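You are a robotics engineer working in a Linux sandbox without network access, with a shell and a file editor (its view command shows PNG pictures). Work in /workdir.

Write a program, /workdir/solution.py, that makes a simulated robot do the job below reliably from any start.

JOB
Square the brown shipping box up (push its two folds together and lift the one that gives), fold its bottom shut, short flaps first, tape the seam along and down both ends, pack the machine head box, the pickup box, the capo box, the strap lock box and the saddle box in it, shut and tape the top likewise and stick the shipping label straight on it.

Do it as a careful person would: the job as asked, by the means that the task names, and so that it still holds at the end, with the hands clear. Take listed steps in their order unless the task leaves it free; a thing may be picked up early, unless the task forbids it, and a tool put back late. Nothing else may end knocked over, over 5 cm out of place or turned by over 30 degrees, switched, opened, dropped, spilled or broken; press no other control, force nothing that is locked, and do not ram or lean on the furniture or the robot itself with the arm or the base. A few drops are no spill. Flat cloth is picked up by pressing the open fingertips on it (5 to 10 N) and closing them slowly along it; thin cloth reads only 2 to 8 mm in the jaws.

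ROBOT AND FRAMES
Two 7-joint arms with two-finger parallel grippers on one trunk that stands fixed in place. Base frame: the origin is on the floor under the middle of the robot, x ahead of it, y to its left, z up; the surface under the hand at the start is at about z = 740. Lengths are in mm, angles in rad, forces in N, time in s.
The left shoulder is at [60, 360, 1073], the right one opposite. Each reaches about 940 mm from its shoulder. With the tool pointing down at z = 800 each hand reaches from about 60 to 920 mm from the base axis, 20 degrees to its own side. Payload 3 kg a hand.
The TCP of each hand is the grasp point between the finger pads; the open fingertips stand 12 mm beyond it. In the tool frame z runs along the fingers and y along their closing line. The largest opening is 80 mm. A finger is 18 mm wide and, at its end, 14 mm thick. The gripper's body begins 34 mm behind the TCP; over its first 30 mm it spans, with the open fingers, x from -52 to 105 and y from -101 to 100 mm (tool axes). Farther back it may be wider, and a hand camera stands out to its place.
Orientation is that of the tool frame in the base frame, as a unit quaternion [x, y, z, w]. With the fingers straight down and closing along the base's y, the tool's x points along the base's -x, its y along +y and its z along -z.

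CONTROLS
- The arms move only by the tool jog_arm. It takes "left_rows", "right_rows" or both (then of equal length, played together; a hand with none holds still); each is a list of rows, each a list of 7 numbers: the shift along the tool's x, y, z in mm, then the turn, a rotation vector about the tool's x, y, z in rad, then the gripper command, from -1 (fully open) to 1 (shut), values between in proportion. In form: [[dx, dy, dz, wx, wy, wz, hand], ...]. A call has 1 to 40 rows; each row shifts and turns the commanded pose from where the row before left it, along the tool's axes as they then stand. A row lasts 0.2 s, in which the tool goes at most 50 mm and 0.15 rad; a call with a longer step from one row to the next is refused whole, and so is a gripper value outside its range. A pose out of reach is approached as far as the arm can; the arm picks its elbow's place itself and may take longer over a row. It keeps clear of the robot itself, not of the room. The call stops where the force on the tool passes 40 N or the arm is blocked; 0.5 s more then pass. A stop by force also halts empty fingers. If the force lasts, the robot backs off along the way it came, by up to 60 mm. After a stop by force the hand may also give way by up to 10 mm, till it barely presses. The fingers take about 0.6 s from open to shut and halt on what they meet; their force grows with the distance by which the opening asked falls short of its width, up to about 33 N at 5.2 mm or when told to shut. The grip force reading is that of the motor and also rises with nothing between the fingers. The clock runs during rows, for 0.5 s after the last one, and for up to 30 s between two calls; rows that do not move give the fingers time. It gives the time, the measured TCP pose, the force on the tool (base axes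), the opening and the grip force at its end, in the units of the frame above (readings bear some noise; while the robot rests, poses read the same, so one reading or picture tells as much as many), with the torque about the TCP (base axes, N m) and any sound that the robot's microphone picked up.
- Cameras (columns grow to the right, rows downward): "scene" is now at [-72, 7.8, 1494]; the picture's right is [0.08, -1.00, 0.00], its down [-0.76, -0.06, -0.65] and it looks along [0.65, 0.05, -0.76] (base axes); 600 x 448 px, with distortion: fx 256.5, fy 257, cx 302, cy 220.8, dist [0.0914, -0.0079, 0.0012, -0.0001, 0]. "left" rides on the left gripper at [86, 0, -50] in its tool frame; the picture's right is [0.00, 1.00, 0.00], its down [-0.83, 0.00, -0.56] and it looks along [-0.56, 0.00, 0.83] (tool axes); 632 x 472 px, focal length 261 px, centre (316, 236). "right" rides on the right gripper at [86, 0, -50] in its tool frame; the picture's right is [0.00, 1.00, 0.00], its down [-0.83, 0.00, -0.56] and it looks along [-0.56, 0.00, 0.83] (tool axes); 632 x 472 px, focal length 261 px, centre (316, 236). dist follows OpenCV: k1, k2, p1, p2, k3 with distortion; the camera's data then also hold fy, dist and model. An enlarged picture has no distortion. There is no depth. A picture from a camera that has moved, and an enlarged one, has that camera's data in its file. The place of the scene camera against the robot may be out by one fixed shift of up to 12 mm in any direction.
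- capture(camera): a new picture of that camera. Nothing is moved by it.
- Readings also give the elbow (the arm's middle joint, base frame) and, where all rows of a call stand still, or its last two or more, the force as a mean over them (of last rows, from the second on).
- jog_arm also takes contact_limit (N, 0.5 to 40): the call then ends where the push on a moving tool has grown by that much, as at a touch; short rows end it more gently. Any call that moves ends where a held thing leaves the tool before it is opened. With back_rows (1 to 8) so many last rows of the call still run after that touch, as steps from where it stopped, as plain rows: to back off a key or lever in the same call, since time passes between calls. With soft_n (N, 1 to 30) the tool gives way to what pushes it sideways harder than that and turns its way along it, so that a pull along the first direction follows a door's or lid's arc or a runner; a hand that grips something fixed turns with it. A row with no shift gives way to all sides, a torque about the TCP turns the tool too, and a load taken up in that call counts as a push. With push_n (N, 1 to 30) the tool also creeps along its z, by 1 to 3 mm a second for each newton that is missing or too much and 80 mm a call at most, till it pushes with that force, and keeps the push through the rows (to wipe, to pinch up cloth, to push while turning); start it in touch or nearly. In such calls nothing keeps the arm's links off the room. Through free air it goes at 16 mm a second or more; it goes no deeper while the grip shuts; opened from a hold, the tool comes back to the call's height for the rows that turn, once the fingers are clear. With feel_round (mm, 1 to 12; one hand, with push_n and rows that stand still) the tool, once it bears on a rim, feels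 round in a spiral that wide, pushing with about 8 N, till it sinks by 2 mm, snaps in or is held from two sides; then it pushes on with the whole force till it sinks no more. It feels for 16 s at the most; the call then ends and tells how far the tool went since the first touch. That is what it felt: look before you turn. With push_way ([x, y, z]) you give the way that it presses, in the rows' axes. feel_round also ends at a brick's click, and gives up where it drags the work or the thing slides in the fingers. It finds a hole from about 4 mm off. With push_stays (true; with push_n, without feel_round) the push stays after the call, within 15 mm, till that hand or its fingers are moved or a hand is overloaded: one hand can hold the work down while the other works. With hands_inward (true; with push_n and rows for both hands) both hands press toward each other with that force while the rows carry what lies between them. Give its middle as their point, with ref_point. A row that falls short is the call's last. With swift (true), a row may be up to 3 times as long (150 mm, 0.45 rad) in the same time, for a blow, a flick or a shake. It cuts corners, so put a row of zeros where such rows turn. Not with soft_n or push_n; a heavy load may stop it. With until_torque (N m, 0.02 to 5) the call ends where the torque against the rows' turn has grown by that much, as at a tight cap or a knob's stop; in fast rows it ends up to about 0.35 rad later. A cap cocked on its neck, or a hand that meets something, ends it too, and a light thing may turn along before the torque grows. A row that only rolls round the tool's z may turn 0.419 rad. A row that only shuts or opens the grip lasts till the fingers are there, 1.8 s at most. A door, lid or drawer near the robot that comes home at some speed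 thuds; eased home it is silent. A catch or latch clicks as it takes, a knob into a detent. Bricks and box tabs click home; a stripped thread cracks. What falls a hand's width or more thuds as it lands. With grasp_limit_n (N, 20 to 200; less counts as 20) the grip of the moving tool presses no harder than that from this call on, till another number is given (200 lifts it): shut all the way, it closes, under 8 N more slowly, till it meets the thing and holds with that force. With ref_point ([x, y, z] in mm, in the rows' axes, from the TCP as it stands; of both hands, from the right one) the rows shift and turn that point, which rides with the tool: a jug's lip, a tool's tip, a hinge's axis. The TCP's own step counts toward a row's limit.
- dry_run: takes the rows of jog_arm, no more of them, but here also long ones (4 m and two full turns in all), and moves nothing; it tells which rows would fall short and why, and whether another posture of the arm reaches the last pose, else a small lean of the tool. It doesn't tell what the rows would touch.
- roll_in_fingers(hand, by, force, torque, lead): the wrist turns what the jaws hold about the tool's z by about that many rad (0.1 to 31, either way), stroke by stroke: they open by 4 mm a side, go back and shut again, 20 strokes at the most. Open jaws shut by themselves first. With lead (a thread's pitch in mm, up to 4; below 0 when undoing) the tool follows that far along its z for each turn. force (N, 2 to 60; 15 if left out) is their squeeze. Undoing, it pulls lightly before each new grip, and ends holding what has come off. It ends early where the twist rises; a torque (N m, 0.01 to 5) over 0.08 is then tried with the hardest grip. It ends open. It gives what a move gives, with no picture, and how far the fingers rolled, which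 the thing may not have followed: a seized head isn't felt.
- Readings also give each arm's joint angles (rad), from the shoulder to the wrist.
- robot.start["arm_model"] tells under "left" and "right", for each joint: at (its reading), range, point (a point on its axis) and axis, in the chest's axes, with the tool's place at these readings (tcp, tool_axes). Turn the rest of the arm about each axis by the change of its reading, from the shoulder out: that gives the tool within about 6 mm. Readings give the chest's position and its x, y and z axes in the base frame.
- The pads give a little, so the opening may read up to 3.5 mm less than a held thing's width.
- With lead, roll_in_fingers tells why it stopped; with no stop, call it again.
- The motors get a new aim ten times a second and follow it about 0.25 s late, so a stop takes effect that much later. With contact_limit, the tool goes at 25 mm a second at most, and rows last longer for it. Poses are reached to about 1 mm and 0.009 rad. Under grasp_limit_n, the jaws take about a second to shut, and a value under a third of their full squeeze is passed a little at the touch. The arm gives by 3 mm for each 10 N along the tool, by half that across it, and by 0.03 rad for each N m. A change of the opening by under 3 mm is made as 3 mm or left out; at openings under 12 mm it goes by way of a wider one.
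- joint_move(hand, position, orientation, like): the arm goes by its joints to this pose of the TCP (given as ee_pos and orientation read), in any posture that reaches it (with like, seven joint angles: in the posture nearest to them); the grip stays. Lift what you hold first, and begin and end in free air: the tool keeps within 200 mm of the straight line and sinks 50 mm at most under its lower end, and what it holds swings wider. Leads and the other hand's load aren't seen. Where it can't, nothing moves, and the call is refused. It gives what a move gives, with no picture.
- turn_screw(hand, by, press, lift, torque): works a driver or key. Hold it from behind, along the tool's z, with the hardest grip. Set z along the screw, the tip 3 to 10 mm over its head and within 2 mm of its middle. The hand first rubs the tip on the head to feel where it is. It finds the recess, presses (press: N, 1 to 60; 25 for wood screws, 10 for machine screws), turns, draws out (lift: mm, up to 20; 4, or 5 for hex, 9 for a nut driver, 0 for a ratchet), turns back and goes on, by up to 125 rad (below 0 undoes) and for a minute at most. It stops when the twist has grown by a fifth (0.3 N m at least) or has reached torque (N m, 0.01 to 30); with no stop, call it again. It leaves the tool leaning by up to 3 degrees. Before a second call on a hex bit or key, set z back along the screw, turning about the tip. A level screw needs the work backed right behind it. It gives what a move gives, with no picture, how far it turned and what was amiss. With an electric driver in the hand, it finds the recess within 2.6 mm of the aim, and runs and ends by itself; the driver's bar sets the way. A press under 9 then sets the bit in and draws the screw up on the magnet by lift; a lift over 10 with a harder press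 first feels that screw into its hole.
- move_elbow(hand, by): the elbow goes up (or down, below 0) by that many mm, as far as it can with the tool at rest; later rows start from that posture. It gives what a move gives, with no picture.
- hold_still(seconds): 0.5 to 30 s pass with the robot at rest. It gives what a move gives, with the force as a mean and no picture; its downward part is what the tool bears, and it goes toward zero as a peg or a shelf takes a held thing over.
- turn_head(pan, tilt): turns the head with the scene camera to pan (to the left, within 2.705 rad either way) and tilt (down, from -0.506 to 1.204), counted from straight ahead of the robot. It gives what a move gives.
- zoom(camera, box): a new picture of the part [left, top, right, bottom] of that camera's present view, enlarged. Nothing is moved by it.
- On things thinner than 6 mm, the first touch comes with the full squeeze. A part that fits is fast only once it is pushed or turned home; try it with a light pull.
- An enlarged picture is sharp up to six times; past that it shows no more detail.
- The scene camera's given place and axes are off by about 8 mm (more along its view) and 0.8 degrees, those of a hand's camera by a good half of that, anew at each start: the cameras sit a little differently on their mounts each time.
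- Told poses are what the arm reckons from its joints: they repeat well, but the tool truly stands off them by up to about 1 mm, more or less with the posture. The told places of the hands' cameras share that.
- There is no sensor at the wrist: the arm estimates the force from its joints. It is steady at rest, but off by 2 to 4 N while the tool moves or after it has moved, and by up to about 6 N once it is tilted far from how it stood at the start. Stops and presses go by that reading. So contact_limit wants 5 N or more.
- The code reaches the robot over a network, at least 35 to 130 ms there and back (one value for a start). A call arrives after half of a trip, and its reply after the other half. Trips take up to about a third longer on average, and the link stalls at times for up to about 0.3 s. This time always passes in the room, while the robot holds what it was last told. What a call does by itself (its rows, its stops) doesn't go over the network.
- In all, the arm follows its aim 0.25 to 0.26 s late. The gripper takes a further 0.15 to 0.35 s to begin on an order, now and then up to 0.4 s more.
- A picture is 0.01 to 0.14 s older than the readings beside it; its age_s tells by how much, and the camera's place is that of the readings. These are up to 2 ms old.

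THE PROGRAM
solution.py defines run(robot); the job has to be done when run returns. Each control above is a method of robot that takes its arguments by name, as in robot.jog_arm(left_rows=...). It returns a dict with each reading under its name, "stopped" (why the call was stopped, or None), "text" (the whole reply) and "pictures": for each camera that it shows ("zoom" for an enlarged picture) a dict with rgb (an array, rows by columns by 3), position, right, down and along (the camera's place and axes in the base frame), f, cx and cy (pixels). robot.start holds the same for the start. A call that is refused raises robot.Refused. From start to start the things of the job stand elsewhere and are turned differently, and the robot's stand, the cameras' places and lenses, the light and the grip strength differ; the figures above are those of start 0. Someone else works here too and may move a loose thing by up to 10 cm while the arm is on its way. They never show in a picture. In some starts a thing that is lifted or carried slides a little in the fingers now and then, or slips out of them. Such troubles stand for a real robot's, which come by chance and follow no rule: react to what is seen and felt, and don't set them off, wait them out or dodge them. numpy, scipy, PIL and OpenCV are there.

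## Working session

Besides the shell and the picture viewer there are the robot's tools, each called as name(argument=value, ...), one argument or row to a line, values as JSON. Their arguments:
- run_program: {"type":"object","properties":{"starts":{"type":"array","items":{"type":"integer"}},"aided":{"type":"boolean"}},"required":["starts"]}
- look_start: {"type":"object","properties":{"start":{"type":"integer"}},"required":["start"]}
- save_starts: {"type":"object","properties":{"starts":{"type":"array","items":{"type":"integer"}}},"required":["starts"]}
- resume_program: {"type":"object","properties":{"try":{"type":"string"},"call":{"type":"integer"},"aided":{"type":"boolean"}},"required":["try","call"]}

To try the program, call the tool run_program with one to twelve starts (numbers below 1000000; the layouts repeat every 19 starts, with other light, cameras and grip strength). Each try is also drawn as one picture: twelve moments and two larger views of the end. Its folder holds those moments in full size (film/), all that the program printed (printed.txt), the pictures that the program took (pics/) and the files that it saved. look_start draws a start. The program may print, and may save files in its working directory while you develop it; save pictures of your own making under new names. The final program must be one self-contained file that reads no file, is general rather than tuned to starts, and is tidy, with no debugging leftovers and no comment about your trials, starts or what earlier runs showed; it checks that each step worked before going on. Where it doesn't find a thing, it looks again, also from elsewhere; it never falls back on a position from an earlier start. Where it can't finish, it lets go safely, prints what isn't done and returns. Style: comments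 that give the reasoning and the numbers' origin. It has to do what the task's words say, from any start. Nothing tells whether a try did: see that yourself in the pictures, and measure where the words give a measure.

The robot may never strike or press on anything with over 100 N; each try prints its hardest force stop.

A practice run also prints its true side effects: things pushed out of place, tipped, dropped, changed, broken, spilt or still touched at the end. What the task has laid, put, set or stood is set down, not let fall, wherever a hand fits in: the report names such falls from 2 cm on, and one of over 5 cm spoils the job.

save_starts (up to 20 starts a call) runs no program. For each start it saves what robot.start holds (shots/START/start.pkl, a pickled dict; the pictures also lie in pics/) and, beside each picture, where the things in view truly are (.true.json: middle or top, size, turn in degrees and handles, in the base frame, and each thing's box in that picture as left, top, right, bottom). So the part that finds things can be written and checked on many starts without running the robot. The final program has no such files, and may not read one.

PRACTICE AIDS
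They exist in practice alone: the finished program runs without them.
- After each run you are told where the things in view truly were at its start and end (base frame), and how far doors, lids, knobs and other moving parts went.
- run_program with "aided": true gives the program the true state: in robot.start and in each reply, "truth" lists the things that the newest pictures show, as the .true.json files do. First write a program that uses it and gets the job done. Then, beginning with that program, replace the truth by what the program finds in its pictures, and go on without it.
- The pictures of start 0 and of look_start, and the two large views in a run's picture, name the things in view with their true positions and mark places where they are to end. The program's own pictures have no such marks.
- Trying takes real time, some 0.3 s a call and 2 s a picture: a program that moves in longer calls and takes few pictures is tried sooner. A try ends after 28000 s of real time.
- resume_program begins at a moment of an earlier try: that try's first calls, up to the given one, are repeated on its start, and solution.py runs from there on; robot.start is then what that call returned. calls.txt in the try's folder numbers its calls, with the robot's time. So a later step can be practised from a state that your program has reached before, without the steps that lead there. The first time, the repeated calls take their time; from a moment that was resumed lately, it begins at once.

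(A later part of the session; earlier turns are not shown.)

View /tmp/m.png

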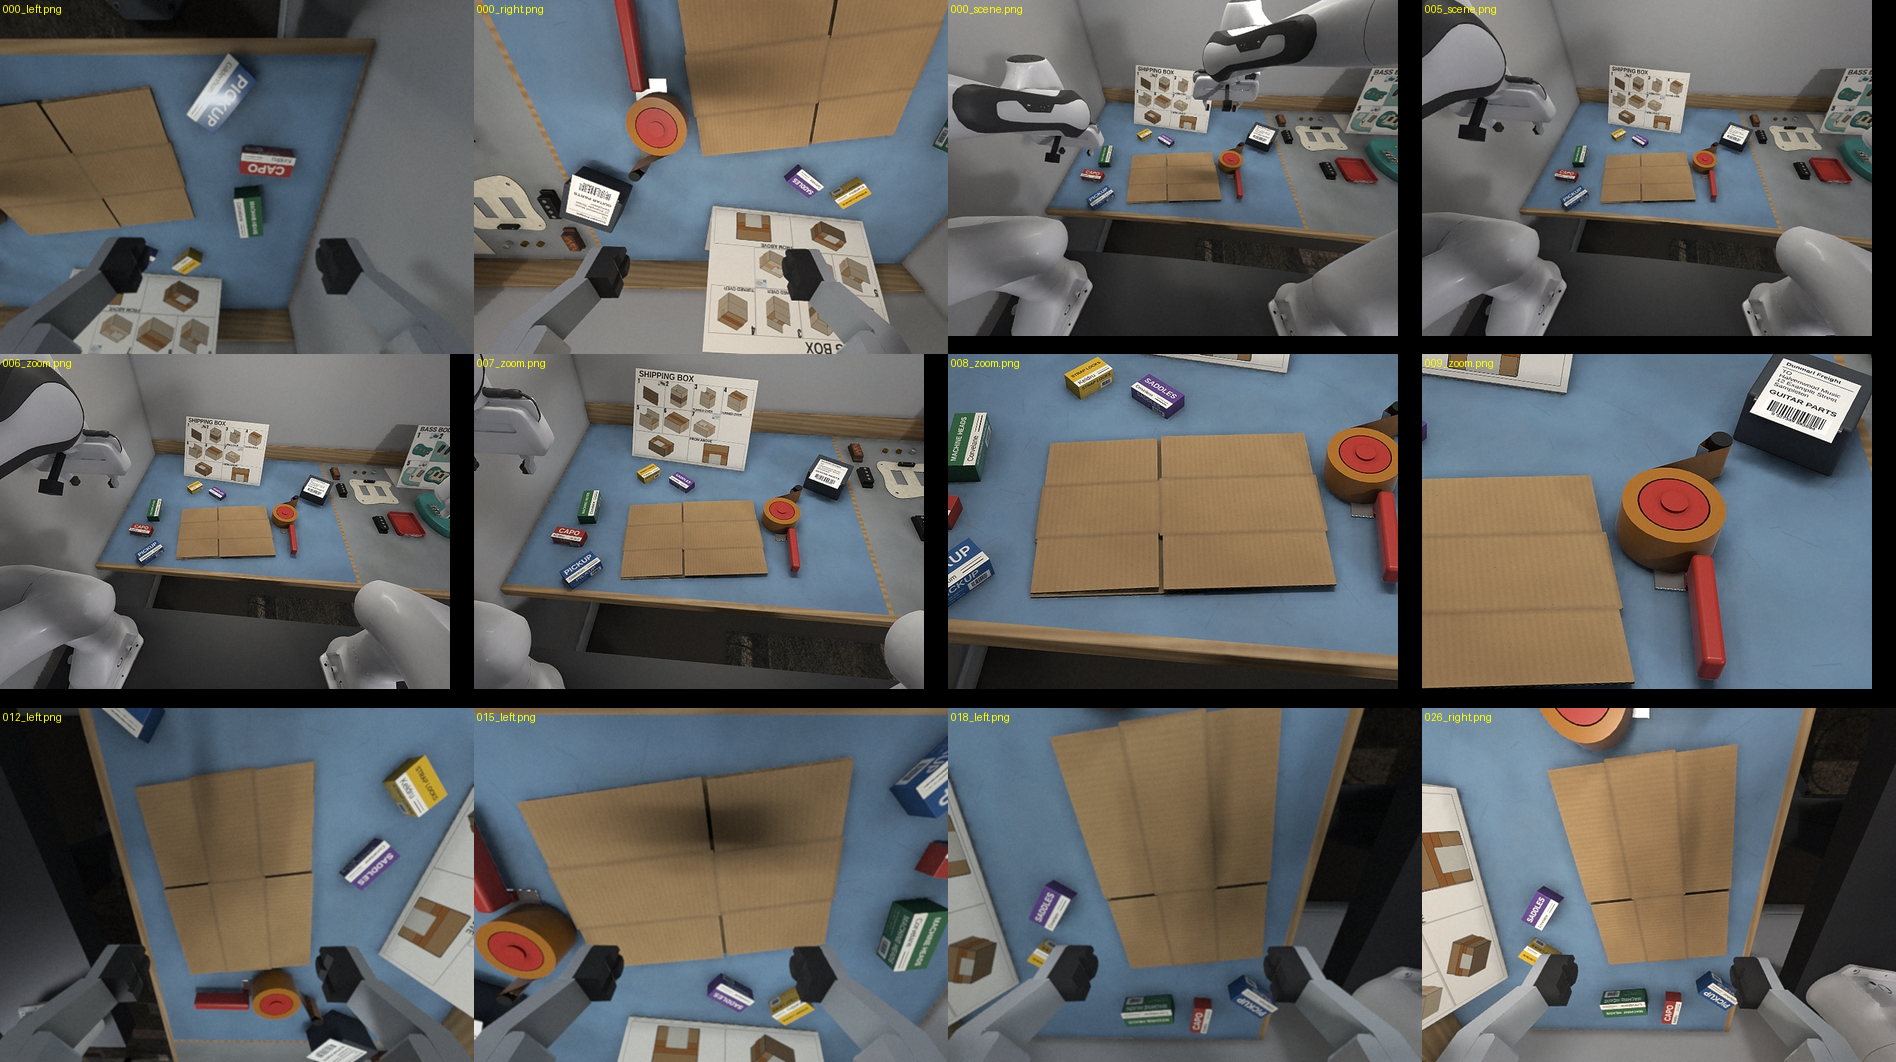

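```bash
cd /workdir && ls && wc -l src/*.py dev/*.py && cat mk.sh && cat /tmp/t.py
```

```text
__pycache__
dev
mk.sh
old
pics
runs
shots
solution.py
src
start0
   149 src/a_geom.py
   315 src/b_arm.py
   173 src/c_rig.py
    78 src/d_things.py
    32 src/e_sight.py
   320 src/f_moves.py
   360 src/g_job.py
     6 src/h_run.py
     5 dev/ed.py
    19 dev/faces.py
    70 dev/fake.py
    24 dev/hand.py
    23 dev/layouts.py
    11 dev/looks.py
    14 dev/mont.py
    21 dev/ortho.py
     6 dev/pics.py
    25 dev/study.py
    27 dev/tape_base.py
   159 dev/truth.py
    56 dev/world.py
  1893 total
#!/bin/bash
# ./mk.sh 'python lines' : development build with the harness;  ./mk.sh final : the plain program
cd /workdir
if [ "$1" == final ]; then cat src/*.py > solution.py; else (cat src/*.py dev/world.py dev/truth.py; for a in "$@"; do if [ -f "$a" ]; then cat "$a"; else echo "$a"; fi; done) > solution.py; fi
python3 -m py_compile solution.py; date
def viewing(hand, mount, point, yaw, distance, tilt):
    R = rot(Z, yaw) @ rot(Y, 34 - tilt) @ frame(-Z, -X)
    camera = R @ mount[1]
    return [{hand: [compose((point - distance * camera[:, 2], camera), inverse(mount))]}]
def run(robot):
    job, _ = make(robot); rig = job.rig; sight = job.sight; print(os.getcwd(), LAYOUT); fill_room(rig.room, LAYOUT); rob = rig.robot
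    for h in HANDS: rig.park(h)
    rob.capture(camera='scene'); rob.zoom(camera='scene', box=[0, 0, 600, 448])
    sight.picture('scene', [(x, y, TABLE) for x in (350, 950) for y in (-420, 520)])
    for n in (CARTON, TAPE_GUN): sight.picture('scene', corners(*job.things[n]))
    middle = place(job.where(CARTON), (201, 0, 0))
    for hand, sign in (('left', 1), ('right', -1)):
        for yaw, distance in ((-90 * sign, 380), (0, 300), (90 * sign, 340)):
            try:
                key = rig.ready({(d, t): viewing(hand, sight.mounts[hand], middle, yaw + d, distance, t) for t in (25, 35, 15) for d in (0, 20, -20, 40, -40)}, {hand: 80})
                rob.capture(camera=hand)
            except Failed as e: say('FAILED', hand, yaw, e)
    rig.park('right'); rob.turn_head(pan=0, tilt=-0.5)
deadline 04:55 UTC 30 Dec
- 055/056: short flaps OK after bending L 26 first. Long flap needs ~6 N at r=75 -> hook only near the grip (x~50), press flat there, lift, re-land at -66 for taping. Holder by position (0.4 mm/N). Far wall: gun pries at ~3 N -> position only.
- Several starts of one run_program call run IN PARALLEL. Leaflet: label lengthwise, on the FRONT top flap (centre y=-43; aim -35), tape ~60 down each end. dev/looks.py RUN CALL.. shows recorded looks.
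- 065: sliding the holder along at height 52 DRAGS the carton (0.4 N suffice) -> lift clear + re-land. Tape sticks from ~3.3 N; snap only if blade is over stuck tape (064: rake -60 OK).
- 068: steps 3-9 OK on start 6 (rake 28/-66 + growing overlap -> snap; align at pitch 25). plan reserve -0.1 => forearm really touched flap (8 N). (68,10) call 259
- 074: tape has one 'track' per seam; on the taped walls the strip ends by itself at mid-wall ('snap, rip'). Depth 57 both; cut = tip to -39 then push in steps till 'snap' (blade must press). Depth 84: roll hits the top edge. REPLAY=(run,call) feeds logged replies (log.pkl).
```

```bash
cd /workdir && cat src/a_geom.py src/b_arm.py
```

```text
"""Erect a shipping carton, tape it, pack five small boxes in it, close it and label it.

Lengths are in mm and angles in degrees, except joint angles and the robot's rows (rad).
A pose is a pair (position, rotation matrix) in the base frame.
"""
import math

import cv2
import numpy as np
from scipy.optimize import least_squares
from scipy.spatial.transform import Rotation

X, Y, Z = np.eye(3)
HANDS = ("left", "right")
ORIGIN = (np.zeros(3), np.eye(3))
TABLE = 740.0   # the bench's top, as the task gives it


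class Failed(Exception):
    """A step did not work out; the text says what was seen or felt."""


# ---------------------------------------------------------------- geometry

def unit(v):
    v = np.asarray(v, float)
    return v / np.linalg.norm(v)


def sin(deg):
    return math.sin(math.radians(deg))


def cos(deg):
    return math.cos(math.radians(deg))


def wrap(deg, period=360.0):
    return (deg + period / 2) % period - period / 2


def heading(v):
    return math.degrees(math.atan2(v[1], v[0]))


def slope(deg):
    """The direction that rises by deg from x."""
    return np.array([cos(deg), 0.0, sin(deg)])


def rot(axis, deg):
    return Rotation.from_rotvec(unit(axis) * math.radians(deg)).as_matrix()


def frame(z, x):
    """The rotation whose z axis is z and whose x axis comes nearest to x."""
    z = unit(z)
    x = unit(np.asarray(x, float) - z * np.dot(x, z))
    return np.column_stack([x, np.cross(z, x), z])


def turn_between(R0, R1):
    """The turn from R0 to R1 as a rotation vector in R0's axes (rad)."""
    return Rotation.from_matrix(R0.T @ R1).as_rotvec()


def compose(a, b):
    return a[0] + a[1] @ b[0], a[1] @ b[1]


def inverse(a):
    return -a[1].T @ a[0], a[1].T


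def place(pose, points):
    """Points given in a pose's frame, in the base frame."""
    return np.asarray(points, float) @ pose[1].T + pose[0]


def local(pose, points):
    return (np.asarray(points, float) - pose[0]) @ pose[1]


def spot(point, yaw=0.0):
    """An upright pose."""
    return np.asarray(point, float), rot(Z, yaw)


class Afresh(dict):
    """A phase that the left arm goes to by its joints, in whatever posture suits the phases after it."""


def within(base, phases):
    """A plan given in the frame base, in the base frame. A plan is a list of phases {hand: poses}."""
    return [type(phase)({hand: [compose(base, pose) for pose in poses] for hand, poses in phase.items()})
            for phase in phases]


def chain(phases):
    """A plan as one path for each of its hands; a hand waits through the phases without it."""
    paths = {}
    for hand in HANDS:
        own = [phase[hand] for phase in phases if hand in phase]
        for phase in phases if own else []:
            path = paths.setdefault(hand, [])
            path += phase.get(hand) or (path[-1:] or own[0][:1]) * len(next(iter(phase.values())))
    return paths


def apart(a, b):
    """How far two poses are from each other, in mm and in degrees."""
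    return np.linalg.norm(a[0] - b[0]), math.degrees(np.linalg.norm(turn_between(a[1], b[1])))


def shifted(pose, by):
    return pose[0] + by, pose[1]


def tool_at(point, R, feature):
    """The tool pose that brings a point of the hand (tool axes) to a point of the room."""
    return np.asarray(point, float) - R @ np.asarray(feature, float), R


def between(a, b, share):
    turn = Rotation.from_rotvec(turn_between(a[1], b[1]) * share).as_matrix()
    return a[0] + (b[0] - a[0]) * share, a[1] @ turn


def densify(paths, step, turn, last=None):
    """Cuts the legs of equally long paths into pieces of at most step mm (last, on the last leg) and turn rad.

    Returns the poses after each piece, and for each the index of the waypoint it leads to.
    """
    out, legs = {hand: [] for hand in paths}, []
    count = len(next(iter(paths.values())))
    for k in range(1, count):
        n = max(max(np.linalg.norm(p[k][0] - p[k - 1][0]) / (last if last and k == count - 1 else step),
                    np.linalg.norm(turn_between(p[k - 1][1], p[k][1])) / turn) for p in paths.values())
        n = max(1, math.ceil(n - 1e-6))
        legs += [k] * n
        for hand, p in paths.items():
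            out[hand] += [between(p[k - 1], p[k], (i + 1) / n) for i in range(n)]
    return out, legs


def steps(a, b, size):
    """Values from a to b, both included, at most size apart."""
    return np.linspace(a, b, max(1, math.ceil(abs(b - a) / size)) + 1)


# ---------------------------------------------------------------- the arms' model and posture planning

# The hand in tool axes. The fingertips are 12 beyond the TCP and 18 wide; the body is a bar of
# 38 x 200; a block sits on its -x side, and the camera on a stalk on its +x side.
TIP, FINGER_HALF_WIDTH, FINGER_THICK = 12.0, 9.0, 14.0
HAND_BALLS = ([(0, y, z, 25) for y in (-80, -48, -16, 16, 48, 80) for z in (-57, -86)]
              + [(-36, 0, -56, 22), (-36, 0, -76, 22), (93, 0, -64, 21), (58, 0, -79, 12)])
JOINT_MARGIN = 0.12   # rad; nearer to a limit the controller leaves the least-motion rule
ARM_GAP = 15.0        # what the arms are to keep from the room and from each other


class Arm:
    """Kinematics of one arm for many postures at once, and its shape as a set of balls."""

    def __init__(self, model, chest):
        self.at = np.array(model["at"])
        self.low, self.high = np.array(model["range"]).T
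        self.points = np.array(model["point"]) + chest
        self.axes = np.array([unit(a) for a in model["axis"]])
        self.tool = (np.array(model["tcp"]) + chest,
                     Rotation.from_matrix(np.array(model["tool_axes"]).T).as_matrix())
        self.cross = np.array([np.cross(np.eye(3), a) for a in self.axes])
        shoulder, upper, elbow, wrist = self.points[[0, 2, 3, 4]]
        fore = self.axes[4] * np.sign(self.axes[4] @ (wrist - elbow))
        links = [(0, shoulder - 150 * Z, 75), (0, shoulder - 270 * Z, 90),
                 (1, shoulder + 0.45 * (upper - shoulder), 65), (2, shoulder + 0.8 * (upper - shoulder), 65),
                 (3, wrist - 300 * fore, 65), (4, wrist - 215 * fore, 62), (5, wrist, 51),
                 (5, place(self.tool, [0, 0, -232]), 52), (5, place(self.tool, [0, 0, -185]), 50),
                 (6, place(self.tool, [0, 0, -135]), 47)]
        for side in (-1, 1):   # the joints' drums, and the forearm's bridge, taken on both sides
            links += [(1, shoulder + 70 * side * self.axes[1], 66), (2, elbow + 55 * side * self.axes[3], 60),
                      (4, wrist - 125 * fore + 60 * side * self.axes[5], 48),
                      (4, wrist + 70 * side * self.axes[5], 51), (6, place(self.tool, [0, 68 * side, -130]), 26)]
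        self.links = sorted(links, key=lambda ball: ball[0])
        self.opening = 80.0
        self.load = []   # balls (x, y, z, radius in tool axes) round what the hand holds

    def frames(self, Q):
        """Each link's motion from the model's posture, as turns (n, 7, 3, 3) and shifts (n, 7, 3)."""
        angle = (Q - self.at)[..., None, None]
        own = np.eye(3) + np.sin(angle) * self.cross + (1 - np.cos(angle)) * (self.cross @ self.cross)
        own_shift = self.points - np.einsum("njab,jb->nja", own, self.points)
        turns, shifts = own.copy(), own_shift.copy()
        for j in range(1, 7):
            turns[:, j] = turns[:, j - 1] @ own[:, j]
            shifts[:, j] = shifts[:, j - 1] + np.einsum("nab,nb->na", turns[:, j - 1], own_shift[:, j])
        return turns, shifts

    def pose(self, q):
        turns, shifts = self.frames(np.asarray(q)[None])
        return compose((shifts[0, 6], turns[0, 6]), self.tool)

    def step_to(self, Q, pose, damping=1e-5):
        """One least-motion step of the postures Q towards a pose; also how far off they were."""
        turns, shifts = self.frames(Q)
        p, R = turns[:, 6] @ self.tool[0] + shifts[:, 6], turns[:, 6] @ self.tool[1]
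        axes = np.einsum("njab,jb->nja", turns, self.axes)
        points = np.einsum("njab,jb->nja", turns, self.points) + shifts
        Jt = np.concatenate([np.cross(axes, p[:, None] - points) / 1000, axes], axis=2)
        error = np.hstack([(pose[0] - p) / 1000, Rotation.from_matrix(pose[1] @ R.transpose(0, 2, 1)).as_rotvec()])
        dq = (Jt @ np.linalg.solve(Jt.transpose(0, 2, 1) @ Jt + damping * np.eye(6), error[..., None]))[..., 0]
        dq *= np.minimum(1, 0.5 / (np.abs(dq).max(axis=1, keepdims=True) + 1e-9))
        return Q + dq, np.linalg.norm(error, axis=1)

    def postures(self, pose, near, rng):
        """A spread of postures that reach a pose: random ones drawn to it, then their neighbours."""
        Q = np.vstack([near, near + rng.normal(0, 0.5, (30, 7)), rng.uniform(self.low, self.high, (220, 7))])
        for rounds in (35, 12):
            for _ in range(rounds):
                Q, off = self.step_to(np.clip(Q, self.low + JOINT_MARGIN, self.high - JOINT_MARGIN), pose, 1e-3)
            Q = Q[off < 2e-3]
            Q = Q[~np.tril(np.abs(Q[:, None] - Q).max(axis=2) < 0.1, -1).any(axis=1)]
            if rounds == 12 or not len(Q):
                return Q
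            Q = np.vstack([Q] + [Q + rng.normal(0, 0.35, Q.shape) for _ in range(4)])

    def follow(self, Q, poses):
        """The postures (n, t, 7) in which the controller would take the tool through the poses.

        Also gives each one's reserve: under 0 it meets a joint's limit or a singular posture.
        """
        track, reserve = [], np.full(len(Q), 9.0)
        for pose in poses:
            before = Q
            for _ in range(3):
                Q, off = self.step_to(Q, pose)
            margin = np.minimum(Q - self.low, self.high - Q).min(axis=1)
            reserve = np.minimum.reduce([reserve, margin / JOINT_MARGIN - 1, (2e-3 - off) * 2e3,
                                         (0.42 - np.abs(Q - before).max(axis=1)) * 8, (Q[:, 3] - 0.6) * 4])
            track.append(Q)
        return np.stack(track, axis=1), reserve

    def balls(self, Q):
        """Centres (n, k, 3), radii and link numbers of the balls; 7 is the hand, 8 its fingers and load."""
        fingers = [(0, side * (self.opening / 2 + out), z, radius)
                   for side in (-1, 1) for out, z, radius in ((7, 2, 11), (12, -20, 14))]
        rows = (self.links + [(7, place(self.tool, b[:3]), b[3]) for b in HAND_BALLS]
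                + [(8, place(self.tool, b[:3]), b[3]) for b in fingers + self.load])
        link = np.array([row[0] for row in rows])
        turns, shifts = self.frames(Q)
        own = np.minimum(link, 6)
        centres = np.einsum("nkab,kb->nka", turns[:, own], np.array([row[1] for row in rows])) + shifts[:, own]
        return centres, np.array([row[2] for row in rows], float), link


def ball_gap(a, ra, b, rb):
    """The least gap between two sets of balls, for each of n moments."""
    square = ((a * a).sum(-1)[:, :, None] + (b * b).sum(-1)[:, None] - 2 * a @ b.transpose(0, 2, 1))
    return (np.sqrt(np.maximum(square, 0)) - ra[:, None] - rb).min(axis=(1, 2))


CORNERS = np.array([(i, j, k) for i in (-1, 1) for j in (-1, 1) for k in (-1, 1)], float)


class Solid:
    """A part of a thing: a block, or with round=True a cylinder about its z. Sizes are halves."""

    def __init__(self, centre, half, colour=None, turn=np.eye(3), round=False):
        self.pose, self.half = (np.asarray(centre, float), turn), np.asarray(half, float)
        self.colour, self.round = colour, round
        self.corners = place(self.pose, CORNERS * self.half)

    def gaps(self, points):
        out = np.abs(local(self.pose, points))
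        if self.round:
            out = np.stack([np.hypot(out[..., 0], out[..., 1]), out[..., 2]], axis=-1) - self.half[1:]
        else:
            out = out - self.half
        return np.linalg.norm(np.maximum(out, 0), axis=-1) + np.minimum(out.max(-1), 0)


def corners(pose, solids):
    return place(pose, np.vstack([solid.corners for solid in solids]))


class Room:
    """What the arms must keep clear of: the bench's top, the wall at the left, and the things."""

    def __init__(self):
        self.wall = (np.array([0.0, 520.0, 0.0]), -Y)   # a point and the normal; cautious until it is seen
        self.front = (np.array([450.0, 0.0, 0.0]), X)   # the bench's near edge, likewise
        self.things = {}                               # name: (pose, solids)

    def gaps(self, centres, radii, skip=()):
        """How far balls are from all that; beyond 100 it does not matter."""
        gap = (centres - self.wall[0]) @ self.wall[1]
        if "bench" not in skip:
            gap = np.minimum(gap, centres[..., 2] - TABLE)
        for name, (pose, solids) in self.things.items():
            if name not in skip:
                points, hull = local(pose, centres), corners(ORIGIN, solids)
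                near = np.all((points > hull.min(axis=0) - 100) & (points < hull.max(axis=0) + 100), axis=-1)
                if near.any():
                    gap[near] = np.minimum.reduce([gap[near]] + [solid.gaps(points[near]) for solid in solids])
        return gap - radii

    def space(self, pose, half, skip):
        """How far a footprint of that half length and width would be from the things; under 0 if off the bench."""
        points = place(pose, [(x, y, 20) for x in steps(-half[0], half[0], 25) for y in steps(-half[1], half[1], 25)])
        inside = ((points - self.front[0]) @ self.front[1]).min()
        return self.gaps(points, 0, ["bench", *skip]).min() if inside > 0 else inside


class Planner:
    """Picks postures for tool paths, and finds free ways from one posture to another."""

    def __init__(self, start, room):
        chest = np.array(start["chest position"])
        self.arms = {hand: Arm(start["arm_model"][hand], chest) for hand in HANDS}
        self.room = room
        self.rng = np.random.default_rng(0)

    def clearance(self, hand, Q, touch=None):
        """How far the postures Q keep from the room and from the arm's own base and upper arm.

        With touch (names of things) the hand is at work on them, along a path that the step
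        itself lays out: the hand is not held off those things, nor the fingers off the bench.
        """
        centres, radii, link = self.arms[hand].balls(Q)

        def from_room(links, skip=()):
            mine = np.isin(link, links)
            return self.room.gaps(centres[:, mine], radii[mine], skip).min(axis=1)

        def from_own(links, others):
            mine, theirs = np.isin(link, links), np.isin(link, others)
            return ball_gap(centres[:, mine], radii[mine], centres[:, theirs], radii[theirs])

        gaps = [from_own([5, 6, 7, 8], [0, 1]), from_own([7, 8], [2, 3])]
        if touch is None:
            return np.minimum.reduce(gaps + [from_room(range(2, 9))])
        # At work the places of hand and wrist are known exactly, and the hand's balls are generous by a few mm.
        near = np.minimum.reduce([from_room([4, 5, 6]) - 5, from_room([7], touch), from_room([8], [*touch, "bench"])])
        return np.minimum.reduce(gaps + [from_room([2, 3]), from_room([4, 5, 6], touch), ARM_GAP + 2 * near])

    def shape(self, hand, Q, at_work=False):
        """An arm's balls as (centres, radii); at work the hands may come nearer to each other, as to the room."""
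        centres, radii, link = self.arms[hand].balls(Q)
        return centres, radii - at_work * ARM_GAP / 2 * (link >= 7)

    def mutual(self, left, right):
        return ball_gap(*self.shape("left", left), *self.shape("right", right))

    def guard(self, hand, now, poses):
        """Refuses a move that would take the arm's links into the wall or the bench.

        At a joint's limit the controller swings the elbow in a way that cannot be foreseen.
        """
        arm = self.arms[hand]
        track = np.vstack([now, arm.follow(now[None], poses)[0][0]])
        margins = np.minimum(track - arm.low, arm.high - track).min(axis=1)
        if margins.min() < min(0.02, margins[0] - 0.01):
            raise Failed(f"the {hand} arm would meet a joint's limit")
        centres, radii, link = arm.balls(track)
        links = (link >= 2) & (link < 7)
        gaps = self.room.gaps(centres[:, links], radii[links], self.room.things).min(axis=1)
        if gaps.min() < min(0, gaps[0] - 2):
            raise Failed(f"the {hand} arm would touch the wall or the bench")

    def tracks(self, hand, poses, now, touch, stay=False):
        """The usable ways to play the poses as (worth, reserve, track), best first; with stay, from now alone."""
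        arm = self.arms[hand]
        Q = now[None] if stay else arm.postures(poses[0], now, self.rng)
        tracks, reserve = arm.follow(Q, poses) if len(Q) else (Q, np.zeros(0))
        tracks, reserve = tracks[reserve > -0.5], reserve[reserve > -0.5]
        if not len(tracks):
            return []
        room = self.clearance(hand, tracks.reshape(-1, 7), touch).reshape(len(tracks), -1).min(axis=1)
        reserve = np.minimum(np.minimum(reserve, room / ARM_GAP - 1), 1.5)
        worth = reserve - 0.08 * np.abs(tracks[:, 0] - now).sum(axis=1)
        return [(worth[i], reserve[i], tracks[i]) for i in np.argsort(-worth) if reserve[i] > -0.5][:40]

    def choose(self, phases, now, touch, stay=()):
        """The postures in which to begin a plan: (reserve, {hand: posture}), or (-9, None)."""
        dense, legs = densify({hand: [p[0]] + p for hand, p in chain(phases).items()}, 30, 0.12)
        firsts = np.cumsum([1] + [len(next(iter(phase.values()))) for phase in phases])
        cuts = [firsts[k] for k, phase in enumerate(phases) if k and isinstance(phase, Afresh)]
        spans = [slice(a, b) for a, b in zip([0, *(np.searchsorted(legs, cuts, "right") - 1)],
                                             [*np.searchsorted(legs, cuts), len(legs)])]

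        def options(hand, span):
            found = [(9, 9, np.tile(now[hand], (span.stop - span.start, 1)))]
            if hand in dense:
                found = self.tracks(hand, dense[hand][span], now[hand], touch, hand in stay and span.start == 0)
            return [(*option, self.shape(hand, option[2], True)) for option in found]

        rights = options("right", slice(0, len(legs)))
        lefts = [options("left", span) for span in spans if rights]
        best = (-99, -9, None)
        for worth_r, spare_r, right, (centres, radii) in rights:
            partners = []
            for span, choices in zip(spans, lefts):
                partners.append((-99, -9, None))
                for worth_l, spare_l, left, shape in choices:
                    if min(worth_l, worth_r) > max(best[0], partners[-1][0]):
                        spare = min(spare_l, spare_r, ball_gap(*shape, centres[span], radii).min() / ARM_GAP - 1)
                        worth = spare + min(worth_l - spare_l, worth_r - spare_r)
                        if spare > -0.5 and worth > partners[-1][0]:
                            partners[-1] = (worth, spare, left[0])
            worth, spare = (min(partner[k] for partner in partners) for k in (0, 1))
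            if worth > best[0]:
                best = (worth, spare, {"left": partners[0][2], "right": right[0]})
        return best[1:]

    def way(self, hand, now, goal, direct=True):
        """Joint waypoints from the present posture to the goal, clear of everything, or None."""
        arm, other = self.arms[hand], now["left" if hand == "right" else "right"]

        def gaps(Q):
            pair = (Q, other[None]) if hand == "left" else (other[None], Q)
            return np.minimum(self.clearance(hand, Q), self.mutual(*pair))

        ends = np.array([now[hand], goal])
        end_gaps = gaps(ends) - 3

        def free(a, b):
            # Near its ends the way may be as tight as they are; elsewhere it keeps a wide berth.
            Q = np.linspace(a, b, 2 + int(np.abs(b - a).sum() / 0.06))
            need = (end_gaps + 40 * np.abs(Q[:, None] - ends).max(axis=2)).min(axis=1)
            return bool(np.all(gaps(Q) >= np.minimum(need, 2 * ARM_GAP)))

        if direct and free(*ends):
            return [goal]
        trees = [([ends[0]], [-1]), ([ends[1]], [-1])]
        for k in range(2500):   # two trees of free postures grow until they see each other
            (nodes, parents), (far_nodes, far_parents) = trees[k % 2], trees[1 - k % 2]
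            aim = ends[0] + (ends[1] - ends[0]) * self.rng.random() + self.rng.normal(0, 0.4 + k / 1500, 7)
            aim = np.clip(aim, arm.low + JOINT_MARGIN, arm.high - JOINT_MARGIN)
            i = int(np.argmin(np.linalg.norm(np.array(nodes) - aim, axis=1)))
            new = nodes[i] + (aim - nodes[i]) * min(1, 0.8 / np.linalg.norm(aim - nodes[i]))
            if not free(nodes[i], new):
                continue
            nodes.append(new)
            parents.append(i)
            j = int(np.argmin(np.linalg.norm(np.array(far_nodes) - new, axis=1)))
            if free(new, far_nodes[j]):
                halves = [self.branch(nodes, parents, len(nodes) - 1), self.branch(far_nodes, far_parents, j)]
                chain = halves[k % 2][::-1] + halves[1 - k % 2]
                short, i = [], 0
                while i < len(chain) - 1:
                    i = next(j for j in range(len(chain) - 1 - (i == 0), i, -1)
                             if j == i + 1 or free(chain[i], chain[j]))
                    short.append(chain[i])
                return short
        return None

    @staticmethod
    def branch(nodes, parents, i):
        chain = []
        while i >= 0:
            chain.append(nodes[i])
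            i = parents[i]
        return chain
```

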